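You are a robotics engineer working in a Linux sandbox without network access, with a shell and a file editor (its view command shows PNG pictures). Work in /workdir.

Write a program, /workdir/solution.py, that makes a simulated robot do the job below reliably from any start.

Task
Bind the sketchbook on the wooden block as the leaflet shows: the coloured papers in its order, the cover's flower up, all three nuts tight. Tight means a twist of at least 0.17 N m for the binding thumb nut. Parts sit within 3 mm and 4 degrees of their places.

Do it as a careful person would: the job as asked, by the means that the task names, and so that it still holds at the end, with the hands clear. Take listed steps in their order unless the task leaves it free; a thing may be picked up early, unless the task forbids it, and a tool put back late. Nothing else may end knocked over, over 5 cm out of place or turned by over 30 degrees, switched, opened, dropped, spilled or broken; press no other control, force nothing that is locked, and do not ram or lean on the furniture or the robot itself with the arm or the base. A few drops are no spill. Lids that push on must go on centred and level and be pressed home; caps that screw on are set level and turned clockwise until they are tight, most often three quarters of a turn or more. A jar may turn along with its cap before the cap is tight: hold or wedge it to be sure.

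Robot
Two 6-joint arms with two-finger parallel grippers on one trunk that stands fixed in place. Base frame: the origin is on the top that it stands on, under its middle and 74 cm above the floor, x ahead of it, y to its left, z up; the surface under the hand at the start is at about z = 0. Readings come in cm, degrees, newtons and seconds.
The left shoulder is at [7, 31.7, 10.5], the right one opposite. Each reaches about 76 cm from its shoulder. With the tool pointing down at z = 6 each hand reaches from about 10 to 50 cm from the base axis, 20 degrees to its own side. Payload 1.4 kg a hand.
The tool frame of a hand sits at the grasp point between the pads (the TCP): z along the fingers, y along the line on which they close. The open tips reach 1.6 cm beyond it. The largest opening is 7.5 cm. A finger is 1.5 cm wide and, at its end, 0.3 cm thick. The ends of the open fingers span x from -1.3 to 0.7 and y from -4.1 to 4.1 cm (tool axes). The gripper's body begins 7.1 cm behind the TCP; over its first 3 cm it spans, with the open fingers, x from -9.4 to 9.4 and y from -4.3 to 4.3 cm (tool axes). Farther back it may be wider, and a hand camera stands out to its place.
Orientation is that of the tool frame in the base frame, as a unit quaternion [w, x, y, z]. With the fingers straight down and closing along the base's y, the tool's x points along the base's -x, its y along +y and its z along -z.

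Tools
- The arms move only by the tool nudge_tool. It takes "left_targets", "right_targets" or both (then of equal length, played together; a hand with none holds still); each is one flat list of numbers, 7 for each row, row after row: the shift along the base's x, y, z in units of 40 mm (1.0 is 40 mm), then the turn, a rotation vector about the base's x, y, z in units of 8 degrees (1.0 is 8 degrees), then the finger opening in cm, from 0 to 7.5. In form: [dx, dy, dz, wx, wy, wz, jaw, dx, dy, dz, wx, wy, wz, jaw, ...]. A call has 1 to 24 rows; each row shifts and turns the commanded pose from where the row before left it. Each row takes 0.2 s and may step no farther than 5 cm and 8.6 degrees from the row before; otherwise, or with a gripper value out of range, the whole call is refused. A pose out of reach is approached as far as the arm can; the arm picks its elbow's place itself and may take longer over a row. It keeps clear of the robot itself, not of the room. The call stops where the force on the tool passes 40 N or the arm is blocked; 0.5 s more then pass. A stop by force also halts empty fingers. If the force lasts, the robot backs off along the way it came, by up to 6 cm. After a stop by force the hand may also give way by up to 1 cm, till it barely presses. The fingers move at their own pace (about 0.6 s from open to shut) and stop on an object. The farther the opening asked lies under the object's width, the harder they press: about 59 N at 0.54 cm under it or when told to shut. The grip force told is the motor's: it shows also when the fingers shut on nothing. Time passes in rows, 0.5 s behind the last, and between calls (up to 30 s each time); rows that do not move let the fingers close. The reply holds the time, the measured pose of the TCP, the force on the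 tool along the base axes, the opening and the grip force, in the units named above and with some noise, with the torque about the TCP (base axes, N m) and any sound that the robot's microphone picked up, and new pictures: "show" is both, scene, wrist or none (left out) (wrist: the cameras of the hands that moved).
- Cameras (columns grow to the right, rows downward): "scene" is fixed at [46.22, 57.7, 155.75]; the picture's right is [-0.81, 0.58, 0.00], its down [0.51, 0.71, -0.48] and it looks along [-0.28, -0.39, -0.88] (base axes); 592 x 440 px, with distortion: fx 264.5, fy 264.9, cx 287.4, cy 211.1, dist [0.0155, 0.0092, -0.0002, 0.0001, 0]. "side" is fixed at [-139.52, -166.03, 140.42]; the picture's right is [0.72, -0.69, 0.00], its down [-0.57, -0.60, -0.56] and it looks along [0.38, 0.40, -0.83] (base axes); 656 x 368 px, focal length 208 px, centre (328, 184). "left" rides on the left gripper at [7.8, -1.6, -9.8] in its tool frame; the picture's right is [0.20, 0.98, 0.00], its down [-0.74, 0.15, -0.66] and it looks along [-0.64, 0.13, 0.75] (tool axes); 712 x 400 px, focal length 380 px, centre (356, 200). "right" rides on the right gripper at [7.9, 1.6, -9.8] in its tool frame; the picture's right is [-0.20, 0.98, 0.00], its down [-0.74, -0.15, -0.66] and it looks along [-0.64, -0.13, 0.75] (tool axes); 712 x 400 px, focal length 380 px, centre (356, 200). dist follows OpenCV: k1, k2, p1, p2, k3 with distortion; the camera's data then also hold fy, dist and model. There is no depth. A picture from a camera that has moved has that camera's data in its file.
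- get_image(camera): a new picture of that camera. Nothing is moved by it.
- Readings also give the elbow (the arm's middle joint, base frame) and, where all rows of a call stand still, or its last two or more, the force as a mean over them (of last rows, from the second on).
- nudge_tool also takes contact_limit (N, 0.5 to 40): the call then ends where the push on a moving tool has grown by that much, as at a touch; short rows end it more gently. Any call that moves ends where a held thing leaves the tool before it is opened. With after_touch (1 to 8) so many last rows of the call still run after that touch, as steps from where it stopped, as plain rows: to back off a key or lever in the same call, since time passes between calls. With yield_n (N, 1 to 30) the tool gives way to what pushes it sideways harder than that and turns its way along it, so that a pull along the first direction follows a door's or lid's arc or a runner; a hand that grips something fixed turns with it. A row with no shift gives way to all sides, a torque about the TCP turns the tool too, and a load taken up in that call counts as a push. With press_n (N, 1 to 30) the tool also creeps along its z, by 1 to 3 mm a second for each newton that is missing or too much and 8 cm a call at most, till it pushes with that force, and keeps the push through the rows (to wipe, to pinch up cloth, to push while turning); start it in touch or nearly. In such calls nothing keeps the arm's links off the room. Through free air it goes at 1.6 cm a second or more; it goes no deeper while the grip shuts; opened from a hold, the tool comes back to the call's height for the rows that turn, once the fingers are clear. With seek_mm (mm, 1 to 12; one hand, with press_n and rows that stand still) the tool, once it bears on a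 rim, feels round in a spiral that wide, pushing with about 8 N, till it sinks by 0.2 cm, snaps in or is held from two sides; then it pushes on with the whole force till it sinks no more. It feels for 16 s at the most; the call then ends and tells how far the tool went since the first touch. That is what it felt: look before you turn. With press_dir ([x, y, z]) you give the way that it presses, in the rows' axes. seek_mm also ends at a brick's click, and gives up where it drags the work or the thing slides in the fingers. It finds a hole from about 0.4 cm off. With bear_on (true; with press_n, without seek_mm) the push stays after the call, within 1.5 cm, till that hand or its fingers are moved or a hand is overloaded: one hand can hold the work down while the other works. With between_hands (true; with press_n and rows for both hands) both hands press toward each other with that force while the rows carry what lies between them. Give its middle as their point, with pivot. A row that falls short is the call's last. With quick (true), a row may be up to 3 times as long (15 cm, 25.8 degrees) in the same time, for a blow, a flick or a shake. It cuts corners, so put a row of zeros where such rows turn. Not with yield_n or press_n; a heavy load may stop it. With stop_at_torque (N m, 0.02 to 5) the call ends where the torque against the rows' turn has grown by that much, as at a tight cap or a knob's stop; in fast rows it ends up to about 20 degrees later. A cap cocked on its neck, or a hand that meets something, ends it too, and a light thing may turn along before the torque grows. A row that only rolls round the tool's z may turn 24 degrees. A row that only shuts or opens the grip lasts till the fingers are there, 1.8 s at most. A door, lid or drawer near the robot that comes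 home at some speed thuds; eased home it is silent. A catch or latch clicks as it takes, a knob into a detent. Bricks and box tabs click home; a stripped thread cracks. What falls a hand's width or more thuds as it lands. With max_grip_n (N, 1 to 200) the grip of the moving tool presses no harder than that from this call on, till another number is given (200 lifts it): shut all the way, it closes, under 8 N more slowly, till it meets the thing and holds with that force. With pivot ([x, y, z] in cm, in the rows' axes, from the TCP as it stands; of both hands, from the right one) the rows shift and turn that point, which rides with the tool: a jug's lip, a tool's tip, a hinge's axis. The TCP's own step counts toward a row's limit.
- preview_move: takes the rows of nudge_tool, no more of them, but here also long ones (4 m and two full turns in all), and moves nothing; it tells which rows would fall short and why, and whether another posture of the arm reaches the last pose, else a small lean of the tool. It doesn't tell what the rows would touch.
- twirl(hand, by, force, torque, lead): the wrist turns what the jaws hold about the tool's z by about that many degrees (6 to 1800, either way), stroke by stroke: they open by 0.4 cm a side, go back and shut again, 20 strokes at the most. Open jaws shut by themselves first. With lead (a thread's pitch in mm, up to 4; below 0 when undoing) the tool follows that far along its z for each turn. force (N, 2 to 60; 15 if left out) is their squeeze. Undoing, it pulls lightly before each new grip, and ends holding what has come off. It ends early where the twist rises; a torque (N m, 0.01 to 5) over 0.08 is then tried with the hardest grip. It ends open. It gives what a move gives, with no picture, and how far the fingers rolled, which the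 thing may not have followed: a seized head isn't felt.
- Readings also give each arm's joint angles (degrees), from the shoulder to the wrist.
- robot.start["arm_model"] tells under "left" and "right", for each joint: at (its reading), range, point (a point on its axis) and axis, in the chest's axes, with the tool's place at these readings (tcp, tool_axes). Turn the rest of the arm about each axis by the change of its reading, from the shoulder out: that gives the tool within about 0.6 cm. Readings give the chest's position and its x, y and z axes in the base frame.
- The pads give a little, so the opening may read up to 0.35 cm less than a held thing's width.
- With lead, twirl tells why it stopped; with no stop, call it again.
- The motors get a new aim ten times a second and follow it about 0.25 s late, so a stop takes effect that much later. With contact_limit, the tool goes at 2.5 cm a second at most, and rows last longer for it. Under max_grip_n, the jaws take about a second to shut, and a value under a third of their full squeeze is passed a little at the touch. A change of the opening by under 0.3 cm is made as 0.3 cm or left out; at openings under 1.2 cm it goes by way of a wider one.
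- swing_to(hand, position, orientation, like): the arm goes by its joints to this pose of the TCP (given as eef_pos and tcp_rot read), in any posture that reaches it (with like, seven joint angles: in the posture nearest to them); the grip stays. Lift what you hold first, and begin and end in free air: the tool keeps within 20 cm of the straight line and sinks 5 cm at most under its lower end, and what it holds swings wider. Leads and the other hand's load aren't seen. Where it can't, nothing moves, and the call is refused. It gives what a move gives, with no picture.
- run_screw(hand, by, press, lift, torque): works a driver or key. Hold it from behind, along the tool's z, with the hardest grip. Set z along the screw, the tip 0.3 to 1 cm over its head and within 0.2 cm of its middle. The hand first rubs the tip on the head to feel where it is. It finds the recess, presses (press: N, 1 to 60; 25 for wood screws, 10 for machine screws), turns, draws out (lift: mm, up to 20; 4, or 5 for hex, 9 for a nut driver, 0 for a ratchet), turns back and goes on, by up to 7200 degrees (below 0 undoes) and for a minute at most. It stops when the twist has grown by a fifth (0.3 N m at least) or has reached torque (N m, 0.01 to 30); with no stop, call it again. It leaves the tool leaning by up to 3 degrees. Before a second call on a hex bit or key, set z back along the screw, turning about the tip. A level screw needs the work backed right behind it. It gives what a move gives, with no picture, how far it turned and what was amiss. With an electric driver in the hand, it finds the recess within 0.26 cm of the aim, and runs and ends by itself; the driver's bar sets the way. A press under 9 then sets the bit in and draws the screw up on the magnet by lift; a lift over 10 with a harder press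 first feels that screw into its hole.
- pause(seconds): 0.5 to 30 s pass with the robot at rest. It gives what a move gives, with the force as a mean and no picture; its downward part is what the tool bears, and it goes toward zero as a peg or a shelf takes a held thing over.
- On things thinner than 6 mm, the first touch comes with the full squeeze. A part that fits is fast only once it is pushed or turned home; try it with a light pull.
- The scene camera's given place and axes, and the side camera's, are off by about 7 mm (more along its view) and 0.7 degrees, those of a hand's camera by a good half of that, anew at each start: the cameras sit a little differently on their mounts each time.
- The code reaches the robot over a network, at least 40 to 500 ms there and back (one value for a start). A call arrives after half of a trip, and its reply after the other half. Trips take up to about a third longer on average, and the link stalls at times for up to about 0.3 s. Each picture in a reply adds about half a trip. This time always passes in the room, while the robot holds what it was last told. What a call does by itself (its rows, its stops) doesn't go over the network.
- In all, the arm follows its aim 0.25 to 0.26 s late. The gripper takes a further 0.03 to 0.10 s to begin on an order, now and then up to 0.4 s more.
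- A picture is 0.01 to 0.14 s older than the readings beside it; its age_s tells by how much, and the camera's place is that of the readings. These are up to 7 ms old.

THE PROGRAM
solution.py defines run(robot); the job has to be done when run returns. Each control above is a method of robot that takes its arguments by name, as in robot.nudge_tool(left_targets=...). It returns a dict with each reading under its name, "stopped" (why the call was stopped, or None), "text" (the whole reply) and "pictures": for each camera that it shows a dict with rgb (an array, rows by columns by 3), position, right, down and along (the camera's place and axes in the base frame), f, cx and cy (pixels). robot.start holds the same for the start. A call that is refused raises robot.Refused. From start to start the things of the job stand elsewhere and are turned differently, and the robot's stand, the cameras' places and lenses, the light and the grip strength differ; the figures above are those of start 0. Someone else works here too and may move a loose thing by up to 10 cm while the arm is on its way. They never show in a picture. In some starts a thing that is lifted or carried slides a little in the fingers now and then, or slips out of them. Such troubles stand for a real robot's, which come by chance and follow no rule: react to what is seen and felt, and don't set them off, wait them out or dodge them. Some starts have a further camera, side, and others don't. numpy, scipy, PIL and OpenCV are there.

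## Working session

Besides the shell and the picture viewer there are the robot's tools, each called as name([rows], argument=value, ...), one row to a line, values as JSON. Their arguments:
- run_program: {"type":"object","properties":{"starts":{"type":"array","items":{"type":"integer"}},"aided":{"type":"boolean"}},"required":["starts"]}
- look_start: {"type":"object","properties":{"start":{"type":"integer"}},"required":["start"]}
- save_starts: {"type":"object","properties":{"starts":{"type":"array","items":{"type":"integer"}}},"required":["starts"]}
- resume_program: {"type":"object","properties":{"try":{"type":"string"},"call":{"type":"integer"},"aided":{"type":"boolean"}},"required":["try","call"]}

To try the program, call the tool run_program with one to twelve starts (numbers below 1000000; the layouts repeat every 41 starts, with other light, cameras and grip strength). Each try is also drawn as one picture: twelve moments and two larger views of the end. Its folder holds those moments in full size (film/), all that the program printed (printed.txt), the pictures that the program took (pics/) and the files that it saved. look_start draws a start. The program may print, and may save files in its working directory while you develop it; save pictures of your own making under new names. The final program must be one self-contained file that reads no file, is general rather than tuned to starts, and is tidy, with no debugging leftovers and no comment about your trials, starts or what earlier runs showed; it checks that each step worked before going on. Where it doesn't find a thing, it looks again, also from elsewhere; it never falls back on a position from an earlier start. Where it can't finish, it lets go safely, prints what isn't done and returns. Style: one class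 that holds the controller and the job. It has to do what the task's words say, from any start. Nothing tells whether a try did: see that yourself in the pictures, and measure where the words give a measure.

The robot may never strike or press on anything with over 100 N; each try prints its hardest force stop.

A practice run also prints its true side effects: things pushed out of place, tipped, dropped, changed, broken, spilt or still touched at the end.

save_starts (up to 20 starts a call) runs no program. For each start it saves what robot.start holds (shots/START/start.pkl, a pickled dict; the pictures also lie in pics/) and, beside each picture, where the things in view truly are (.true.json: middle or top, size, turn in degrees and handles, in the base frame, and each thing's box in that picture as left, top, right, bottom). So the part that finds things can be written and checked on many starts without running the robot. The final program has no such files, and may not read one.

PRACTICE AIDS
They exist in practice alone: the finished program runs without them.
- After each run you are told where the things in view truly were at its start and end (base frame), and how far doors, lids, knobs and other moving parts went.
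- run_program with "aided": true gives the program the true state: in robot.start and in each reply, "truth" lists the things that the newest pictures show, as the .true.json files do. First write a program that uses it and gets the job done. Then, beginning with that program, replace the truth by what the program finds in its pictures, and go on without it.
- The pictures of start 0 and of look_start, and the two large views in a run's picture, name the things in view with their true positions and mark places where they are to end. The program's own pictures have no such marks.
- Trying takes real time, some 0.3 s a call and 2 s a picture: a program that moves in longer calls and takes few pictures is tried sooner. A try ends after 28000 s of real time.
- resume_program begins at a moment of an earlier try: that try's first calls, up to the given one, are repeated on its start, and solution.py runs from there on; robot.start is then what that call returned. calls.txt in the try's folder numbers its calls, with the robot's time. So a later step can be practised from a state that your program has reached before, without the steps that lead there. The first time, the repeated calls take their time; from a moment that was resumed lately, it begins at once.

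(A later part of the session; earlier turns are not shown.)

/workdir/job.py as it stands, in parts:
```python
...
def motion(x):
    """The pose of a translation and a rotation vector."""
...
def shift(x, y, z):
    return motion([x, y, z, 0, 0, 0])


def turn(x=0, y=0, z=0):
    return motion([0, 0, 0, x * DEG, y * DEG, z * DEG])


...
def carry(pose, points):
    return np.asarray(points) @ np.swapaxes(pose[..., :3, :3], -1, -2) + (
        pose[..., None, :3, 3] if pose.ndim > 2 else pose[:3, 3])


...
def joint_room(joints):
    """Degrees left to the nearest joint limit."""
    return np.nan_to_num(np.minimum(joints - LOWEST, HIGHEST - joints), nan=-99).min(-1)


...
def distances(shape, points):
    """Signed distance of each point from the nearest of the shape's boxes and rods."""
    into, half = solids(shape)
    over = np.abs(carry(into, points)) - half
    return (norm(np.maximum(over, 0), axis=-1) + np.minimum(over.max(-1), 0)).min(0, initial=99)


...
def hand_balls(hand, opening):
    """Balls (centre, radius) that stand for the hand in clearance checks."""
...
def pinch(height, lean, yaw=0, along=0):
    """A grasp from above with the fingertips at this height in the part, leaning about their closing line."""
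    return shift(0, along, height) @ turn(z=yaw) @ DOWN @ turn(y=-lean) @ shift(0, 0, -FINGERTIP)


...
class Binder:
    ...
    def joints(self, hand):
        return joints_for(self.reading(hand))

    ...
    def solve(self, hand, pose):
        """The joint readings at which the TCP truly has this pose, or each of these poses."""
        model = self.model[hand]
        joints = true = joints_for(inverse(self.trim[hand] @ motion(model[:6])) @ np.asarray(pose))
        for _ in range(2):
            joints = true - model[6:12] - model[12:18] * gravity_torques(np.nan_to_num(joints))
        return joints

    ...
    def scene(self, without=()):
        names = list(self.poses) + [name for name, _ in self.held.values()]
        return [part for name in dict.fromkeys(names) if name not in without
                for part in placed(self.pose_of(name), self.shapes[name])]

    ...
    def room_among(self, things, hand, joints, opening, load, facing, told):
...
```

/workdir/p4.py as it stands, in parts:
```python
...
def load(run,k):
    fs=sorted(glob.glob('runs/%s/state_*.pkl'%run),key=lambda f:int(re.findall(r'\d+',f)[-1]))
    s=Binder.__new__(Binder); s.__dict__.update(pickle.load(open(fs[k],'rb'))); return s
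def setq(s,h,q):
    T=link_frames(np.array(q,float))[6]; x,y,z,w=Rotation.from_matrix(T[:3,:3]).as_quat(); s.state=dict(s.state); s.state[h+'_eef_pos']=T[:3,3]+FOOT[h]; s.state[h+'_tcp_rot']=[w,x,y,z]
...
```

```bash
cd /workdir; grep -E "TROUBLE|detect|MEETS|MARK (lay|nut|clear)" runs/028_start96/dev.log | cut -c1-220 | uniq -c | head -20;  grep -E "TROUBLE|detect" runs/028_start115/dev.log | cut -c1-200 | head -24; grep -c MEETS runs/028_start*/dev.log
```

```text
      1  25 detect 12 11s [('bar', '[-17.41 24.91 1.38 | 0.38 -0.23 10.95]')]  truth [-17.4  24.9   3.5] y-79 t0
      1  25 detect 12 3s [('nut 1', '[-13.71 8.01 1.51 | 0.00 0.00 0.00]'), ('nut 2', '[-22.14 -4.57 0.87 | 42.81 27.48 -168.13]'), ('nut 3', '[-22.27 10.81 0.69 | 0.00 0.00 0.00]')] 
      1  69 MARK clear_nuts t 120.9
      1 479 MARK lay_strip t 798.9
      1 509 MARK nut 1 t 843.2
      1 568 MARK nut 1 t 993.6
      1 568 TROUBLE there is no way to grasp the nut 2
      1 574 detect 2 1s [('nut 2', '[-22.20 -4.45 0.52 | -0.78 -22.21 -0.01]')]  truth [-22.1  -4.3   0.8] y73 t21
      1 574 TROUBLE there is no way to grasp the nut 2
      1 581 detect 2 1s [('nut 2', '[-22.13 -4.32 0.80 | -37.28 1.84 175.80]')]  truth [-22.1  -4.3   0.8] y73 t21
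      1 581 TROUBLE there is no way to grasp the nut 2
      1 588 detect 2 1s [('nut 2', '[-22.13 -4.33 0.79 | -36.72 1.79 175.93]')]  truth [-22.1  -4.3   0.8] y73 t21
      1 588 TROUBLE there is no way to grasp the nut 2
      1 595 detect 2 1s [('nut 2', '[-22.13 -4.32 0.79 | -37.21 0.88 175.97]')]  truth [-22.1  -4.3   0.8] y73 t21
      1 595 TROUBLE there is no way to grasp the nut 2
      1 602 detect 2 1s [('nut 2', '[-22.13 -4.32 0.79 | -37.38 1.84 175.78]')]  truth [-22.1  -4.3   0.8] y73 t21
      1 602 TROUBLE there is no way to grasp the nut 2
 25 detect 12 11s [('bar', '[-20.34 30.72 1.38 | 0.30 -0.15 74.62]')]  truth [-20.3  30.7   3.5] y-16 t0
 25 detect 12 4s [('nut 1', '[-20.91 -31.11 1.48 | 0.00 0.00 0.00]'), ('nut 2', None), ('nut 3', None)] 
602 detect 2 1s [('nut 2', '[10.24 26.74 0.59 | 0.00 0.00 0.00]')]  truth [10.2 26.7  0.6] y61 t0 [ 2.8 -0.1 10.5] y172 t0
726 detect 2 1s [('nut 3', None)] 
728 detect 3 1s [('nut 3', None)]  truth [ 2.8  5.1 10.5] y-16 t0 [-21.8  -7.3   1. ] y158 t43 [ 2.8 -0.1 10.5] y172 t0
732 detect 5 1s [('nut 3', None)] 
741 detect 9 2s [('nut 3', None)]  truth [ 2.8  5.1 10.5] y-16 t0 [-21.8  -7.3   1. ] y158 t43 [ 2.8 -0.1 10.5] y172 t0
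753 detect 14 3s [('nut 3', None)] 
753 TROUBLE the nut 3 was not found
759 detect 2 1s [('nut 3', None)]  truth [ 2.8  5.1 10.5] y-16 t0 [ 2.8 -0.1 10.5] y172 t0
762 detect 3 1s [('nut 3', None)]  truth [ 2.8  5.1 10.5] y-16 t0 [-21.8  -7.3   1. ] y158 t43 [ 2.8 -0.1 10.5] y172 t0
766 detect 5 1s [('nut 3', None)] 
776 detect 9 3s [('nut 3', None)]  truth [ 2.8  5.1 10.5] y-16 t0
783 detect 12 3s [('nut 3', None)] 
783 TROUBLE the nut 3 was not found
789 detect 2 1s [('nut 3', None)]  truth [ 2.8  5.1 10.5] y-16 t0 [ 2.8 -0.1 10.5] y172 t0
792 detect 3 1s [('nut 3', None)]  truth [ 2.8  5.1 10.5] y-16 t0 [-21.8  -7.3   1. ] y158 t43 [ 2.8 -0.1 10.5] y172 t0
796 detect 5 2s [('nut 3', None)] 
806 detect 9 2s [('nut 3', None)] 
812 detect 12 3s [('nut 3', None)] 
812 TROUBLE the nut 3 was not found
817 detect 2 1s [('nut 3', '[-21.84 -7.22 1.06 | 68.46 7.71 -163.61]')]  truth [ 2.8  5.1 10.5] y-16 t0 [-21.8  -7.3   1. ] y158 t43 [ 2.8 -0.1 10.5] y172 t0
runs/028_start100/dev.log:1
runs/028_start102/dev.log:0
runs/028_start106/dev.log:0
runs/028_start107/dev.log:0
runs/028_start110/dev.log:0
runs/028_start111/dev.log:0
runs/028_start112/dev.log:2
runs/028_start115/dev.log:0
runs/028_start117/dev.log:5
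runs/028_start122/dev.log:0
runs/028_start95/dev.log:2
runs/028_start96/dev.log:0
```

```bash
cd /workdir; awk '$1>=286 && $1<=324' runs/028_start111/dev.log | grep -v "locate" | cut -c1-230 | head -40; ls runs/028_start111/film
```

```text
287  line left [ -7.2 -19.7  11.1] err [0.05 -0.04 -0.05 | -0.07 0.02 0.18] F[ 1. -0. -0.] T[ 0.01 -0.01  0.04] w2.63 room 28
288  jaws left 0 F[-1.  0.  1.] T[ 0.01 -0.02 -0.04] w0.42 g 56.2
289   !! nudge_tool stopped in row 13 (left hand): the held thing left the tool; the commanded pose is now the measured one ['heard: thud']
289 TROUBLE the blue paper slipped out of the left hand
290  jaws left 1.0 F[ 0.  0. -1.] T[0.01 0.   0.02] w1.01 g 0.0
291  jaws left 7.5 F[0. 0. 0.] T[0.01 0.02 0.02] w7.50 g 0.1
291  route left 0 vias to [-58. -27. 109.  75.  25.  95.] 0.0s
293  route left 0 vias to [ -17.  -14.   97.   78.  -24. -101.] 0.1s
296  route left 0 vias to [-30.  10.  70.  80. -20. -95.] 0.0s
298  route left 0 vias to [ -5.   0.  82.  85. -40. -90.] 0.0s
300 detect blue paper 4 4s [-10.80 -19.68 3.46 | 6.66 171.26 -17.17]  truth [-10.8 -19.7   3.4] y85 t166
300 PINCH 2.6 (-3.7 -6.5 a135 f1) pitch 28
301  jaws left 2.6 F[1. 0. 1.] T[ 0.   -0.04 -0.02] w2.58 g 0.0
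301  route left 2 vias to [-68.  35.  86.  79.  60. -34.] 1.1s
304 sight blue paper 1.00 125 at [-10.76 -19.67 3.44 | 6.77 171.18 -17.26] d [0.04 0.01 -0.02 | -0.06 -0.07 -0.07] truth [-10.8 -19.7   3.4] y85 t166
308  line left [-10.   -27.64   6.91] err [0.04 0.01 0.02 | -0.13 -0.18 0.07] F[-0.  4. -0.] T[-0.05 -0.01  0.03] w2.58 room 17
309 sight blue paper 0.99 125 at [-10.75 -19.63 3.40 | 6.11 171.03 -17.09] d [0.01 0.04 -0.04 | 0.06 -0.15 0.45] truth [-10.8 -19.6   3.4] y85 t166
313  line left [ -7.51 -26.01   5.26] err [-0.07 0.01 -0.01 | -0.21 0.44 0.09] F[-7. -1.  4.] T[-0.13  0.08 -0.13] w2.58 room 27
314  line left [ -7.36 -24.23  10.32] err [0.48 -0.17 -0.42 | -1.36 -1.01 0.86] F[ 0. -2. -1.] T[-0.04 -0.01  0.02] w2.58 room 25
315  jaws left 0 F[ 1. -2.  0.] T[ 0.01  0.   -0.04] w0.42 g 56.8
316   !! nudge_tool None ['left hand out of reach, approached as far as the arm can: row 5 (row 5: the arm would meet the other arm; short by 0.5 cm and 0.0 degrees)', 'the left forearm leant on something, up to 4 N']
316 TROUBLE the left arm fell short
317   !! nudge_tool None ['left hand out of reach, approached as far as the arm can: row 1 (row 1: the arm would meet the other arm; short by 0.7 cm and 0.0 degrees)']
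318  step right [0.00 0.00 3.50 | 0.00 0.00 0.00] went [-0.09 -0.13 2.87 | -1.95 0.31 0.18] F[-2. -1. -2.] T[ 0.1  -0.06 -0.02] w1.23
319  jaws right 2.6 F[-0. -1. -1.] T[ 0.06 -0.02  0.01] w2.63 g 0.0
319  route right 0 vias to [ 25. -25. 120.  15.   0.  90.] 0.0s
320   !! nudge_tool None ['right hand out of reach, approached as far as the arm can: row 2 (row 2: the arm would meet the other arm; short by 0.5 cm and 0.0 degrees)']
320  route right 0 vias to [ 25. -25. 120.  15.   0.  90.] 0.0s
321   !! nudge_tool None ['right hand out of reach, approached as far as the arm can: row 1 (row 1: the arm would meet the other arm; short by 1.2 cm and 2.0 degrees)']
321  route right 0 vias to [ 25. -25. 120.  15.   0.  90.] 0.0s
322   !! nudge_tool None ['right hand out of reach, approached as far as the arm can: row 1 (row 1: the arm would meet the other arm; short by 1.2 cm and 2.0 degrees)']
322 TROUBLE the right arm did not get to its place
323   !! nudge_tool None ['left hand out of reach, approached as far as the arm can: row 1 (row 1: the arm would meet the other arm; short by 0.7 cm and 0.0 degrees)']
324  step right [0.00 0.00 3.50 | 0.00 0.00 0.00] went [-0.19 -0.04 2.81 | -1.42 0.23 0.03] F[-0. -1. -3.] T[ 0.03 -0.04  0.04] w2.63
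00_0s.png
01_23s.png
02_60s.png
03_92s.png
04_117s.png
05_149s.png
06_197s.png
07_249s.png
08_316s.png
09_419s.png
10_525s.png
11_622s.png
```

```bash
cd /workdir; n=$(grep -m1 TROUBLE runs/028_start102/dev.log | awk '{print $1}'); awk -v n=$n '$1>=n-10 && $1<=n+50' runs/028_start102/dev.log | grep -vE "locate|route" | cut -c1-200 | head -48
```

```text
533 sight nut 1 0.99 71 at [-16.78 -9.22 1.40 | 0.12 0.12 -80.00] d [0.04 -0.09 -0.06 | 0.11 0.03 0.00] truth [-16.8  -9.1   1.5] y-37 t0
535  line left [-16.94  -8.33   4.79] err [-0.09 0.01 -0.10 | 0.16 0.48 -0.16] F[-2. -1. -0.] T[0.03 0.   0.  ] w4.00 room 31
536 sight nut 1 0.99 71 at [-16.77 -9.25 1.40 | 0.06 0.10 -80.00] d [0.01 -0.03 -0.00 | -0.05 0.02 0.00] truth [-16.8  -9.1   1.5] y-37 t0
539  line left [-16.84  -8.87   2.65] err [-0.01 -0.01 -0.06 | 0.10 -0.19 0.03] F[-1.  1.  2.] T[-0.05  0.05 -0.01] w4.00 room 34
540  jaws left 0 F[-2. -0.  2.] T[-0.01 -0.08  0.01] w2.29 g 24.9
541  step left [0.00 0.00 4.00 | 0.00 0.00 0.00] went [-0.19 -0.03 3.90 | -0.20 -0.29 -0.29] F[ 1.  0. -1.] T[ 0.02 -0.03 -0.02] w2.29
542   !! nudge_tool stopped in row 7 (left hand): the held thing left the tool; the commanded pose is now the measured one []
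542 TROUBLE the nut 1 slipped out of the left hand
543  jaws left 1.08 F[1. 0. 0.] T[0.01 0.01 0.  ] w1.07 g 0.0
544  jaws left 7.5 F[ 0.  1. -1.] T[0.02 0.   0.02] w7.49 g 0.0
549 detect 2 1s [('nut 1', '[-16.01 -9.20 1.45 | 0.00 0.00 0.00]')]  truth [-22.   21.2   0.8] y-91 t22 [-15.9  -9.1   1.5] y-36 t0 [-16.9   9.    1.5] y56 t0
550  jaws left 4.0 F[ 0. -0.  0.] T[-0.01  0.02  0.01] w4.11 g 0.0
552 sight nut 1 0.94 68 at [-15.94 -9.24 1.42 | 0.01 0.02 -110.00] d [0.07 -0.03 -0.03 | 0.02 0.01 -0.00] truth [-15.9  -9.1   1.5] y-36 t0
553  line left [-15.63  -8.37   4.81] err [0.04 -0.07 0.01 | 0.15 -0.10 -0.35] F[-0.  0. -0.] T[ 0.04 -0.01 -0.01] w4.11 room 24
554 sight nut 1 0.97 70 at [-15.94 -9.23 1.44 | 0.02 -0.04 -110.00] d [0.00 0.01 0.02 | -0.04 -0.04 -0.00] truth [-15.9  -9.1   1.5] y-36 t0
557  line left [-15.81  -8.87   2.69] err [0.00 0.00 -0.04 | 0.16 -0.05 0.00] F[1. 1. 0.] T[ 0.    0.02 -0.04] w4.11 room 26
558  jaws left 0 F[-2. -0. -0.] T[ 0.05 -0.02  0.02] w2.16 g 25.8
559   !! nudge_tool stopped in row 6 (left hand): the held thing left the tool; the commanded pose is now the measured one []
559 TROUBLE the nut 1 slipped out of the left hand
560  jaws left 1.08 F[0. 0. 0.] T[-0.02  0.    0.03] w1.09 g 0.0
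561  jaws left 7.5 F[ 0. -0. -0.] T[ 0.01  0.02 -0.03] w7.46 g 0.0
567 detect 2 1s [('nut 1', None)]  truth [-22.   21.2   0.8] y-91 t22 [-16.2  -9.2   1.5] y-35 t0 [-16.9   9.    1.5] y56 t0
570 detect 3 1s [('nut 1', '[-16.31 -9.26 1.42 | 0.00 0.00 0.00]')]  truth [-16.2  -9.2   1.5] y-35 t0 [-16.9   9.    1.5] y56 t0
571  jaws left 4.0 F[-0. -1. -0.] T[-0.01  0.    0.  ] w3.98 g 0.1
574 sight nut 1 0.90 65 at [-16.31 -9.32 1.42 | 0.06 -0.03 -110.00] d [0.00 -0.06 -0.01 | 0.01 -0.05 0.00] truth [-16.2  -9.2   1.5] y-35 t0
575  line left [-15.99  -8.45   4.8 ] err [-0.04 0.03 0.08 | 0.13 -0.18 -0.50] F[-0.  1.  0.] T[-0.01 -0.02  0.01] w3.98 room 24
576 sight nut 1 0.92 66 at [-16.31 -9.33 1.42 | 0.08 -0.10 -110.00] d [-0.00 -0.02 0.01 | -0.04 -0.05 -0.00] truth [-16.2  -9.2   1.5] y-35 t0
580  line left [-16.18  -8.97   2.68] err [0.01 -0.01 -0.05 | -0.19 0.12 0.34] F[ 2. -1.  0.] T[0.04 0.   0.01] w3.98 room 27
581  jaws left 0 F[-1.  1. -1.] T[-0.01  0.02 -0.04] w2.16 g 23.0
582  step left [0.00 0.00 4.00 | 0.00 0.00 0.00] went [-0.06 -0.00 3.90 | -0.02 -0.14 0.02] F[ 0.  0. -2.] T[ 0.    0.03 -0.03] w2.16
583   !! nudge_tool stopped in row 10 (left hand): the held thing left the tool; the commanded pose is now the measured one []
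583 TROUBLE the nut 1 slipped out of the left hand
584  jaws left 1.0 F[-0.  1. -0.] T[0.02 0.01 0.02] w0.99 g 0.2
585  jaws left 7.5 F[-0. -1.  0.] T[ 0.02 -0.01 -0.03] w7.46 g 0.1
591 detect 2 1s [('nut 1', '[-15.34 -8.34 1.45 | 0.00 0.00 0.00]')]  truth [-22.   21.2   0.8] y-91 t22 [-15.2  -8.3   1.5] y-5 t0 [-16.9   9.    1.5] y56 t0
592  jaws left 4.0 F[-0. -0. -0.] T[-0.03  0.02  0.  ] w3.95 g 0.1
```

```bash
cd /workdir; cat > g1.py <<'EOF'
from p4 import *
import sys
s=load('028_start96',2); print(s.poses.keys(), f6(gap(np.eye(4),s.poses['nut 2'])), s.poses['nut 2'][:3,2]); print(s.model[LEFT][:12].round(2))
s.trim[LEFT]=np.eye(4); setq(s,RIGHT,PARKED[RIGHT]); P=s.poses['nut 2']; F=s.joints(RIGHT)
G=[(lean,side,yaw,back) for lean in range(-85,86,5) for side in range(-30,31,10) for yaw in range(-180,180,10) for back in (0,.3,.6)]
T=np.array([P@turn(z=y)@turn(x=sd)@pinch(-.3,l)@shift(0,0,-b) for l,sd,y,b in G])
q=s.solve(LEFT,T); ok=np.flatnonzero((joint_room(q)>2)&(T[:,2,2]<-.3)&(T[:,0,2]<0.1)); print(len(ok))
things=s.scene(['nut 2'])+KEEP_OUT; out=[]
for part in np.array_split(ok,len(ok)//200+1):
    a=s.room_among(things,LEFT,q[part],3.2,None,F,False); b=s.room_among([],LEFT,q[part],3.2,None,F,True); c=s.room_among([],LEFT,q[part],3.2,None,F,False)
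    out+=list(zip(np.minimum(a,b-.45),a,b,c,part))
out.sort(reverse=True)
for m,a,b,c,k in out[:25]: print('%.2f things %.2f told %.2f self %.2f'%(m,a,b,c),G[k],T[k][:3,2].round(2),T[k][:3,1].round(2),q[k].round())
print('by self'); 
for m,a,b,c,k in sorted([o for o in out if o[1]>-.1],key=lambda o:-o[2])[:10]: print('%.2f things %.2f told %.2f self %.2f'%(m,a,b,c),G[k],T[k][:3,2].round(2),T[k][:3,1].round(2),q[k].round())
EOF
time python3 g1.py
```

```text
dict_keys(['board', 'block', 'strip', 'blue paper', 'back cover', 'brown paper', 'yellow paper', 'front cover', 'green paper', 'white paper', 'pink paper', 'nut 1', 'nut 2', 'nut 3', 'bar']) [-22.14 -4.57 0.87 | 42.81 27.48 -168.13] [-0.45 -0.32  0.83]
[-28.44  -3.84  10.45  -0.    -0.02   0.01   0.     0.33   0.72   3.    -1.46   0.29]
4952
-0.02 things -0.02 told 0.52 self 0.50 (-40, 0, 170, 0.6) [-0.22  0.35 -0.91] [0.01 0.93 0.36] [-25.  -9. 143.  64.  14. -29.]
-0.06 things -0.06 told 0.43 self 0.26 (-50, 0, -160, 0.6) [-0.3  -0.04 -0.95] [-0.44  0.89  0.1 ] [  7. -13. 144.  63.   2. -20.]
-0.11 things -0.11 told 0.60 self 0.25 (-65, 0, -150, 0.6) [-0.43 -0.29 -0.85] [-0.57  0.82  0.  ] [ 21.   3. 140.  65.  -5. -12.]
-0.13 things -0.13 told 1.35 self -0.04 (-50, 10, -150, 0.6) [-0.3  -0.07 -0.95] [-0.64  0.76  0.15] [ 13. -13. 145.  64.   2. -29.]
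-0.13 things -0.10 told 0.32 self 0.12 (-40, 0, -180, 0.3) [-0.22  0.25 -0.94] [-0.15  0.95  0.28] [-17. -15. 145.  63.  11. -28.]
-0.13 things -0.13 told 0.70 self 0.37 (-55, 0, -160, 0.6) [-0.37 -0.08 -0.92] [-0.44  0.89  0.1 ] [  9.  -6. 142.  64.   1. -18.]
-0.14 things -0.14 told 0.96 self 0.94 (-45, 0, 170, 0.6) [-0.31  0.34 -0.89] [0.01 0.93 0.36] [-22.  -4. 141.  65.  13. -28.]
-0.16 things -0.16 told 0.29 self -0.16 (-35, 0, -180, 0.6) [-0.13  0.26 -0.96] [-0.15  0.95  0.28] [-20. -21. 147.  64.  13. -31.]
-0.16 things -0.16 told 1.31 self -0.16 (-60, 10, -140, 0.6) [-0.34 -0.31 -0.89] [-0.75  0.66  0.05] [ 28.  -4. 143.  64.  -5. -20.]
-0.16 things -0.16 told 0.33 self 0.03 (-55, -10, 170, 0.6) [-0.47  0.22 -0.85] [0.09 0.97 0.21] [-14.   5. 137.  66.   7. -14.]
-0.17 things -0.17 told 0.49 self 0.26 (-40, 0, -180, 0.6) [-0.22  0.25 -0.94] [-0.15  0.95  0.28] [-17. -15. 145.  64.  11. -28.]
-0.17 things -0.17 told 1.03 self -0.17 (-30, 10, 170, 0.6) [-0.06  0.5  -0.87] [-0.07  0.86  0.5 ] [-39. -13. 145.  66.  22. -47.]
-0.17 things -0.17 told 0.63 self 0.57 (-45, 0, -180, 0.3) [-0.3   0.23 -0.93] [-0.15  0.95  0.28] [-14.  -9. 143.  63.  10. -26.]
-0.18 things -0.18 told 0.57 self 0.32 (-45, 0, -170, 0.6) [-0.27  0.11 -0.96] [-0.3   0.93  0.19] [ -5. -14. 144.  63.   7. -24.]
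-0.18 things -0.03 told 0.27 self 0.14 (-60, 0, -150, 0.6) [-0.37 -0.25 -0.9 ] [-0.57  0.82  0.  ] [ 20.  -3. 142.  64.  -4. -13.]
-0.19 things -0.19 told 0.46 self 0.20 (-60, -10, -180, 0.6) [-0.52  0.08 -0.85] [-0.07  0.99  0.13] [ -5.   6. 137.  66.   3. -11.]
-0.19 things -0.19 told 1.30 self 0.79 (-30, 10, 150, 0.6) [ 0.02  0.63 -0.77] [0.23 0.75 0.62] [-52.  -1. 144.  66.  25. -45.]
-0.20 things -0.20 told 1.15 self -0.09 (-35, 10, -180, 0.3) [-0.16  0.39 -0.91] [-0.23  0.88  0.42] [-26. -14. 145.  65.  18. -44.]
-0.20 things -0.20 told 1.68 self 0.02 (-55, 10, -150, 0.6) [-0.36 -0.12 -0.92] [-0.64  0.76  0.15] [ 15.  -8. 143.  64.   0. -26.]
-0.21 things -0.21 told 1.28 self -0.11 (-65, 10, -140, 0.6) [-0.38 -0.36 -0.85] [-0.75  0.66  0.05] [ 29.   3. 141.  65.  -5. -18.]
-0.21 things -0.21 told 0.97 self 0.44 (-60, 0, -160, 0.6) [-0.44 -0.12 -0.89] [-0.44  0.89  0.1 ] [ 11.  -0. 140.  65.  -0. -17.]
-0.21 things -0.21 told 0.81 self 0.73 (-45, 0, -180, 0.6) [-0.3   0.23 -0.93] [-0.15  0.95  0.28] [-14.  -9. 143.  64.  10. -26.]
-0.22 things -0.22 told 1.35 self -0.22 (-55, 10, -140, 0.6) [-0.28 -0.25 -0.93] [-0.75  0.66  0.05] [ 26. -10. 145.  64.  -4. -22.]
-0.22 things -0.22 told 0.87 self -0.12 (-30, 10, 140, 0.6) [ 0.07  0.69 -0.72] [0.37 0.66 0.66] [-58.   4. 143.  67.  26. -43.]
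-0.23 things -0.11 told 0.22 self -0.08 (-40, 0, -170, 0.6) [-0.19  0.14 -0.97] [-0.3   0.93  0.19] [ -8. -20. 146.  63.   8. -27.]
by self
-0.02 things -0.02 told 0.52 self 0.50 (-40, 0, 170, 0.6) [-0.22  0.35 -0.91] [0.01 0.93 0.36] [-25.  -9. 143.  64.  14. -29.]
-0.06 things -0.06 told 0.43 self 0.26 (-50, 0, -160, 0.6) [-0.3  -0.04 -0.95] [-0.44  0.89  0.1 ] [  7. -13. 144.  63.   2. -20.]
-0.13 things -0.10 told 0.32 self 0.12 (-40, 0, -180, 0.3) [-0.22  0.25 -0.94] [-0.15  0.95  0.28] [-17. -15. 145.  63.  11. -28.]
-0.18 things -0.03 told 0.27 self 0.14 (-60, 0, -150, 0.6) [-0.37 -0.25 -0.9 ] [-0.57  0.82  0.  ] [ 20.  -3. 142.  64.  -4. -13.]
-0.25 things 0.06 told 0.20 self 0.06 (-35, 0, 170, 0.6) [-0.14  0.36 -0.92] [0.01 0.93 0.36] [-28. -15. 145.  64.  16. -31.]
-0.40 things -0.06 told 0.05 self -0.06 (-55, 0, -150, 0.6) [-0.3  -0.2  -0.93] [-0.57  0.82  0.  ] [ 19.  -9. 144.  63.  -3. -15.]
real	0m6.486s
user	0m6.249s
sys	0m0.356s
```

View /workdir/runs/028_start96/film/11_1164s.png

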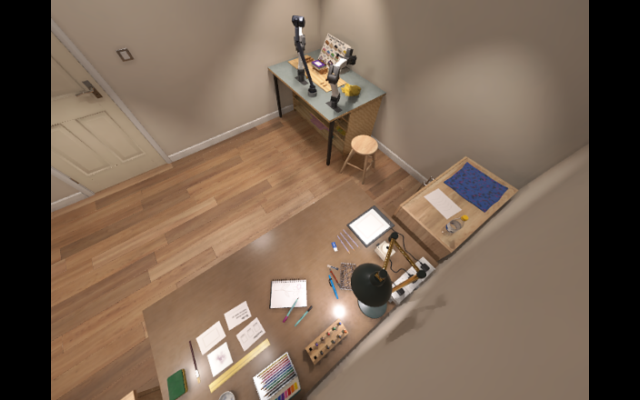

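```bash
cd /workdir; cat > g2.py <<'EOF'
from p4 import *
s=load('028_start96',2); s.trim[LEFT]=np.eye(4); setq(s,RIGHT,PARKED[RIGHT]); F=s.joints(RIGHT)
P=motion(np.r_[-22.13,-4.32,0.79,np.array([-37.2,1.8,175.9])*DEG]); print(P[:3,2])
hb=hand_balls(LEFT,3.2); names=['board']*len(s.shapes['board'])
G=[(lean,side,yaw,back) for lean in range(-85,86,5) for side in range(-30,31,10) for yaw in range(-180,180,10) for back in (0,.3,.6)]
T=np.array([P@turn(z=y)@turn(x=sd)@pinch(-.3,l)@shift(0,0,-b) for l,sd,y,b in G])
q=s.solve(LEFT,T); ok=np.flatnonzero((joint_room(q)>2)&(T[:,2,2]<-.3)&(T[:,0,2]<0.1)); out=[]
things=s.scene(['nut 2'])+KEEP_OUT
for part in np.array_split(ok,len(ok)//200+1):
    c=carry(T[part],hb[:,:3]); d=distances(things,c.reshape(-1,3)).reshape(len(part),-1)-hb[:,3]
    b=s.room_among([],LEFT,q[part],3.2,None,F,True); e=s.room_among([],LEFT,q[part],3.2,None,F,False)
    out+=list(zip(np.minimum(np.minimum(b-.45,e),d.min(1)+.3),d.min(1),b,e,part,d.argmin(1)))
out.sort(reverse=True)
for m,a,b,e,k,i in out[:16]: print('%.2f things %.2f told %.2f self %.2f'%(m,a,b,e),G[k],T[k][:3,2].round(2),T[k][:3,1].round(2),hb[i].round(1),carry(T[k],hb[i,:3]).round(1))
EOF
python3 g2.py
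```

```text
[-0.4   0.02  0.91]
0.13 things -0.17 told 0.60 self 0.53 (-40, 20, -180, 0.6) [-0.29  0.25 -0.92] [-0.13  0.95  0.29] [-0.6 -1.7  1.4  0.1] [-21.   -5.9   0.6]
0.09 things -0.21 told 1.20 self 0.58 (-35, 30, 150, 0.6) [ 0.03  0.63 -0.78] [0.2  0.76 0.62] [-1.7 -1.9  0.   0.3] [-20.7  -7.3   1. ]
0.09 things -0.21 told 1.05 self 0.85 (-45, 20, -180, 0.6) [-0.38  0.23 -0.9 ] [-0.13  0.95  0.29] [-0.6 -1.7  1.4  0.1] [-20.9  -5.9   0.5]
0.07 things -0.23 told 0.64 self 0.27 (-35, 20, -160, 0.6) [-0.27  0.05 -0.96] [-0.43  0.89  0.17] [-0.6 -1.7  1.4  0.1] [-20.6  -5.5   0.8]
0.07 things -0.23 told 1.10 self 0.13 (-40, 20, -150, 0.6) [-0.34 -0.11 -0.93] [-0.56  0.82  0.11] [-0.6 -1.7  1.4  0.1] [-20.4  -5.2   0.8]
0.07 things -0.23 told 1.81 self 0.56 (-35, 30, -180, 0.6) [-0.23  0.39 -0.89] [-0.2   0.88  0.44] [-0.6 -1.7  1.4  0.1] [-20.9  -5.8   0.4]
0.06 things -0.16 told 0.72 self 0.06 (-35, 20, -150, 0.6) [-0.27 -0.06 -0.96] [-0.56  0.82  0.11] [-0.6 -1.7  1.4  0.1] [-20.4  -5.3   0.9]
0.04 things -0.26 told 0.72 self 0.19 (-60, 10, -150, 0.6) [-0.53 -0.37 -0.76] [-0.51  0.86 -0.06] [-0.6 -1.7  1.4  0.1] [-20.3  -5.3   0.8]
0.03 things -0.27 told 0.81 self 0.76 (-45, 20, 170, 0.6) [-0.33  0.35 -0.88] [0.02 0.93 0.36] [-1.2 -1.8  0.7  0.2] [-20.4  -6.3   0.8]
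0.02 things -0.28 told 1.55 self 0.93 (-50, 20, -180, 0.6) [-0.45  0.21 -0.87] [-0.13  0.95  0.29] [-1.2 -1.8  0.7  0.2] [-20.1  -6.    0.8]
0.02 things -0.28 told 2.34 self 0.64 (-40, 30, -180, 0.6) [-0.32  0.37 -0.87] [-0.2   0.88  0.44] [-1.2 -1.8  0.7  0.2] [-20.1  -5.9   0.8]
0.01 things -0.29 told 1.21 self 0.26 (-40, 30, 140, 0.6) [ 0.05  0.69 -0.72] [0.31 0.67 0.67] [-0.6 -1.7  1.4  0.1] [-21.9  -6.1  -0.2]
0.01 things -0.29 told 1.80 self 0.61 (-35, 30, 170, 0.6) [-0.16  0.49 -0.86] [-0.06  0.86  0.5 ] [-1.2 -1.8  0.7  0.2] [-20.5  -6.3   0.8]
0.00 things -0.30 told 1.03 self 0.35 (-40, 20, -160, 0.6) [-0.34  0.01 -0.94] [-0.43  0.89  0.17] [-0.6 -1.7  1.4  0.1] [-20.5  -5.5   0.7]
0.00 things -0.25 told 1.11 self 0.00 (-30, 30, 160, 0.3) [ 0.01  0.56 -0.83] [0.07 0.82 0.56] [-1.2 -1.8  0.7  0.2] [-21.   -6.4   0.5]
-0.00 things -0.30 told 1.25 self 0.19 (-45, 20, -150, 0.6) [-0.4  -0.16 -0.9 ] [-0.56  0.82  0.11] [-0.6 -1.7  1.4  0.1] [-20.3  -5.2   0.7]
```

```bash
cd /workdir; cat > g3.py <<'EOF'
from p4 import *
s=load('028_start96',2); s.trim[LEFT]=np.eye(4); setq(s,RIGHT,PARKED[RIGHT]); F=s.joints(RIGHT)
for P in (motion(np.r_[-22.13,-4.32,0.79,np.array([-37.2,1.8,175.9])*DEG]),s.poses['nut 2']):
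  hb=hand_balls(LEFT,4)
  G=[(lean,side,yaw,back,dx) for lean in range(-70,71,10) for side in range(-30,31,10) for yaw in range(-180,180,10) for back in (0,.25,.5) for dx in (0,.5,1)]
  T=np.array([P@turn(z=y)@turn(x=sd)@pinch(-.3,l)@shift(dx,0,-b) for l,sd,y,b,dx in G])
  q=s.solve(LEFT,T); ok=np.flatnonzero((joint_room(q)>2)&(T[:,2,2]<-.3)&(T[:,0,2]<0.1)); out=[]
  things=s.scene(['nut 2'])+KEEP_OUT
  for part in np.array_split(ok,len(ok)//200+1):
    c=carry(T[part],hb[:,:3]); d=distances(things,c.reshape(-1,3)).reshape(len(part),-1)-hb[:,3]
    b=s.room_among([],LEFT,q[part],4,None,F,True); e=s.room_among([],LEFT,q[part],4,None,F,False)
    out+=list(zip(np.minimum(np.minimum(b-.45,e),d.min(1)+.3),d.min(1),b,e,part,d.argmin(1)))
  out.sort(reverse=True)
  for DX in (0,.5,1):
   for m,a,b,e,k,i in [o for o in out if G[o[4]][4]==DX][:5]: print('%.2f things %.2f told %.2f self %.2f'%(m,a,b,e),G[k],T[k][:3,2].round(2),T[k][:3,1].round(2),'nut in tool',(inverse(T[k])@P)[:3,3].round(1),hb[i].round(1))
EOF
python3 g3.py
```

```text
0.08 things -0.22 told 0.53 self 0.48 (-40, 20, -180, 0.5, 0) [-0.29  0.25 -0.92] [-0.13  0.95  0.29] nut in tool [0.2 0.  1.9] [-1.2 -2.2  0.7  0.2]
-0.02 things -0.32 told 0.66 self 0.16 (-60, 10, -150, 0.5, 0) [-0.53 -0.37 -0.76] [-0.51  0.86 -0.06] nut in tool [0.3 0.  1.9] [-0.6 -2.1  1.4  0.1]
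-0.06 things -0.36 told 1.07 self -0.06 (-40, 20, -150, 0.5, 0) [-0.34 -0.11 -0.93] [-0.56  0.82  0.11] nut in tool [0.2 0.  1.9] [-0.6 -2.1  1.4  0.1]
-0.08 things -0.38 told 0.62 self 0.44 (-40, 20, -170, 0.25, 0) [-0.33  0.13 -0.94] [-0.28  0.93  0.23] nut in tool [ 0.2 -0.   1.6] [-0.6 -2.1  1.4  0.1]
-0.10 things -0.40 told 1.86 self 0.11 (-40, 30, -160, 0.5, 0) [-0.4   0.13 -0.91] [-0.47  0.82  0.32] nut in tool [0.2 0.  1.9] [-0.6 -2.1  1.4  0.1]
0.21 things -0.08 told 0.66 self 0.25 (-60, 10, -170, 0.5, 0.5) [-0.59 -0.08 -0.8 ] [-0.22  0.97  0.07] nut in tool [-0.2  0.   2. ] [-0.6 -2.1  1.4  0.1]
0.15 things -0.15 told 1.43 self 0.19 (-50, 20, -170, 0.5, 0.5) [-0.48  0.07 -0.87] [-0.28  0.93  0.23] nut in tool [-0.3  0.   1.9] [-1.2 -2.2  0.7  0.2]
0.14 things -0.16 told 0.68 self 0.36 (-60, 10, -180, 0.5, 0.5) [-0.59  0.08 -0.8 ] [-0.06  0.99  0.14] nut in tool [-0.2  0.   1.9] [-1.2 -2.2  0.7  0.2]
0.10 things -0.11 told 0.58 self 0.10 (-60, 10, -160, 0.5, 0.5) [-0.57 -0.23 -0.79] [-0.37  0.93  0.  ] nut in tool [-0.2  0.   2. ] [-0.6 -2.1  1.4  0.1]
0.10 things -0.10 told 0.55 self 0.28 (-40, 20, -180, 0.5, 0.5) [-0.29  0.25 -0.92] [-0.13  0.95  0.29] nut in tool [-0.3  0.   1.9] [-1.2 -2.2  0.7  0.2]
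0.26 things 0.07 told 1.22 self 0.26 (-50, 20, 170, 0.5, 1) [-0.41  0.34 -0.85] [0.02 0.93 0.36] nut in tool [-0.8 -0.   1.9] [-1.7 -2.3  0.   0.3]
0.18 things -0.12 told 0.96 self 0.50 (-50, 20, 160, 0.5, 1) [-0.34  0.46 -0.82] [0.16 0.89 0.43] nut in tool [-0.8  0.   1.9] [-1.7 -2.3  0.   0.3]
0.16 things -0.14 told 1.04 self 0.16 (-50, 20, 170, 0.25, 1) [-0.41  0.34 -0.85] [0.02 0.93 0.36] nut in tool [-0.8 -0.   1.7] [-1.7 -2.3  0.   0.3]
0.14 things -0.02 told 0.67 self 0.14 (-50, 20, 150, 0.5, 1) [-0.26  0.56 -0.79] [0.3  0.82 0.49] nut in tool [-0.8  0.   1.9] [-2.3 -2.3 -0.8  0.3]
0.12 things -0.18 told 0.78 self 0.42 (-50, 20, 160, 0.25, 1) [-0.34  0.46 -0.82] [0.16 0.89 0.43] nut in tool [-0.8  0.   1.7] [-1.7 -2.3  0.   0.3]
0.06 things -0.24 told 1.36 self 0.24 (-30, 10, 160, 0.5, 0) [-0.03  0.57 -0.82] [0.08 0.82 0.57] nut in tool [0.2 0.  1.8] [-1.2 -2.2  0.7  0.2]
0.02 things -0.28 told 1.19 self 0.77 (-50, 0, -180, 0.5, 0) [-0.38  0.21 -0.9 ] [-0.15  0.95  0.28] nut in tool [ 0.2 -0.   1.9] [-0.6 -2.1  1.4  0.1]
0.02 things -0.28 told 0.97 self 0.12 (-70, 0, -150, 0.5, 0) [-0.49 -0.33 -0.81] [-0.57  0.82  0.  ] nut in tool [ 0.3 -0.   2. ] [-0.6 -2.1  1.4  0.1]
0.01 things -0.25 told 0.46 self 0.45 (-40, 0, 170, 0.5, 0) [-0.22  0.35 -0.91] [0.01 0.93 0.36] nut in tool [0.2 0.  1.9] [-1.2 -2.2  0.7  0.2]
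-0.00 things -0.28 told 0.45 self 0.40 (-40, 0, 160, 0.5, 0) [-0.22  0.45 -0.86] [0.16 0.89 0.43] nut in tool [ 0.2 -0.   1.9] [-1.2 -2.2  0.7  0.2]
0.24 things -0.06 told 1.17 self 0.30 (-50, 0, -180, 0.5, 0.5) [-0.38  0.21 -0.9 ] [-0.15  0.95  0.28] nut in tool [-0.3 -0.   1.9] [-1.2 -2.2  0.7  0.2]
0.21 things -0.09 told 0.81 self 0.29 (-70, -10, -170, 0.5, 0.5) [-0.62 -0.1  -0.78] [-0.22  0.98  0.05] nut in tool [-0.2  0.   2. ] [-0.6 -2.1  1.4  0.1]
0.18 things -0.12 told 0.70 self 0.21 (-70, -10, -170, 0.25, 0.5) [-0.62 -0.1  -0.78] [-0.22  0.98  0.05] nut in tool [-0.2  0.   1.7] [-1.2 -2.2  0.7  0.2]
0.10 things -0.20 told 1.37 self 0.87 (-70, -10, -180, 0.5, 0.5) [-0.66  0.05 -0.75] [-0.07  0.99  0.13] nut in tool [-0.2  0.   2. ] [-7.3 -3.2 -6.2  1.2]
0.10 things -0.20 told 0.55 self 0.31 (-60, -10, 170, 0.25, 0.5) [-0.55  0.22 -0.81] [0.09 0.97 0.21] nut in tool [-0.2  0.   1.7] [-1.2 -2.2  0.7  0.2]
0.43 things 0.13 told 1.13 self 0.51 (-70, -10, -180, 0.5, 1) [-0.66  0.05 -0.75] [-0.07  0.99  0.13] nut in tool [-0.7  0.   2. ] [-7.3 -3.2 -6.2  1.2]
0.28 things -0.02 told 0.91 self 0.62 (-60, -10, 160, 0.5, 1) [-0.55  0.36 -0.75] [0.24 0.93 0.28] nut in tool [-0.7  0.   2. ] [-1.7 -2.3  0.   0.3]
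0.24 things -0.06 told 1.06 self 0.34 (-70, -10, -180, 0.25, 1) [-0.66  0.05 -0.75] [-0.07  0.99  0.13] nut in tool [-0.7  0.   1.7] [-7.3 -3.2 -6.2  1.2]
0.20 things -0.10 told 1.82 self 0.40 (-60, 0, 170, 0.5, 1) [-0.54  0.3  -0.78] [0.01 0.93 0.36] nut in tool [-0.7 -0.   1.9] [-1.2 -2.2  0.7  0.2]
0.20 things -0.10 told 1.48 self 0.49 (-50, 0, 160, 0.5, 1) [-0.38  0.46 -0.81] [0.16 0.89 0.43] nut in tool [-0.8 -0.   1.9] [-1.7 -2.3  0.   0.3]
```

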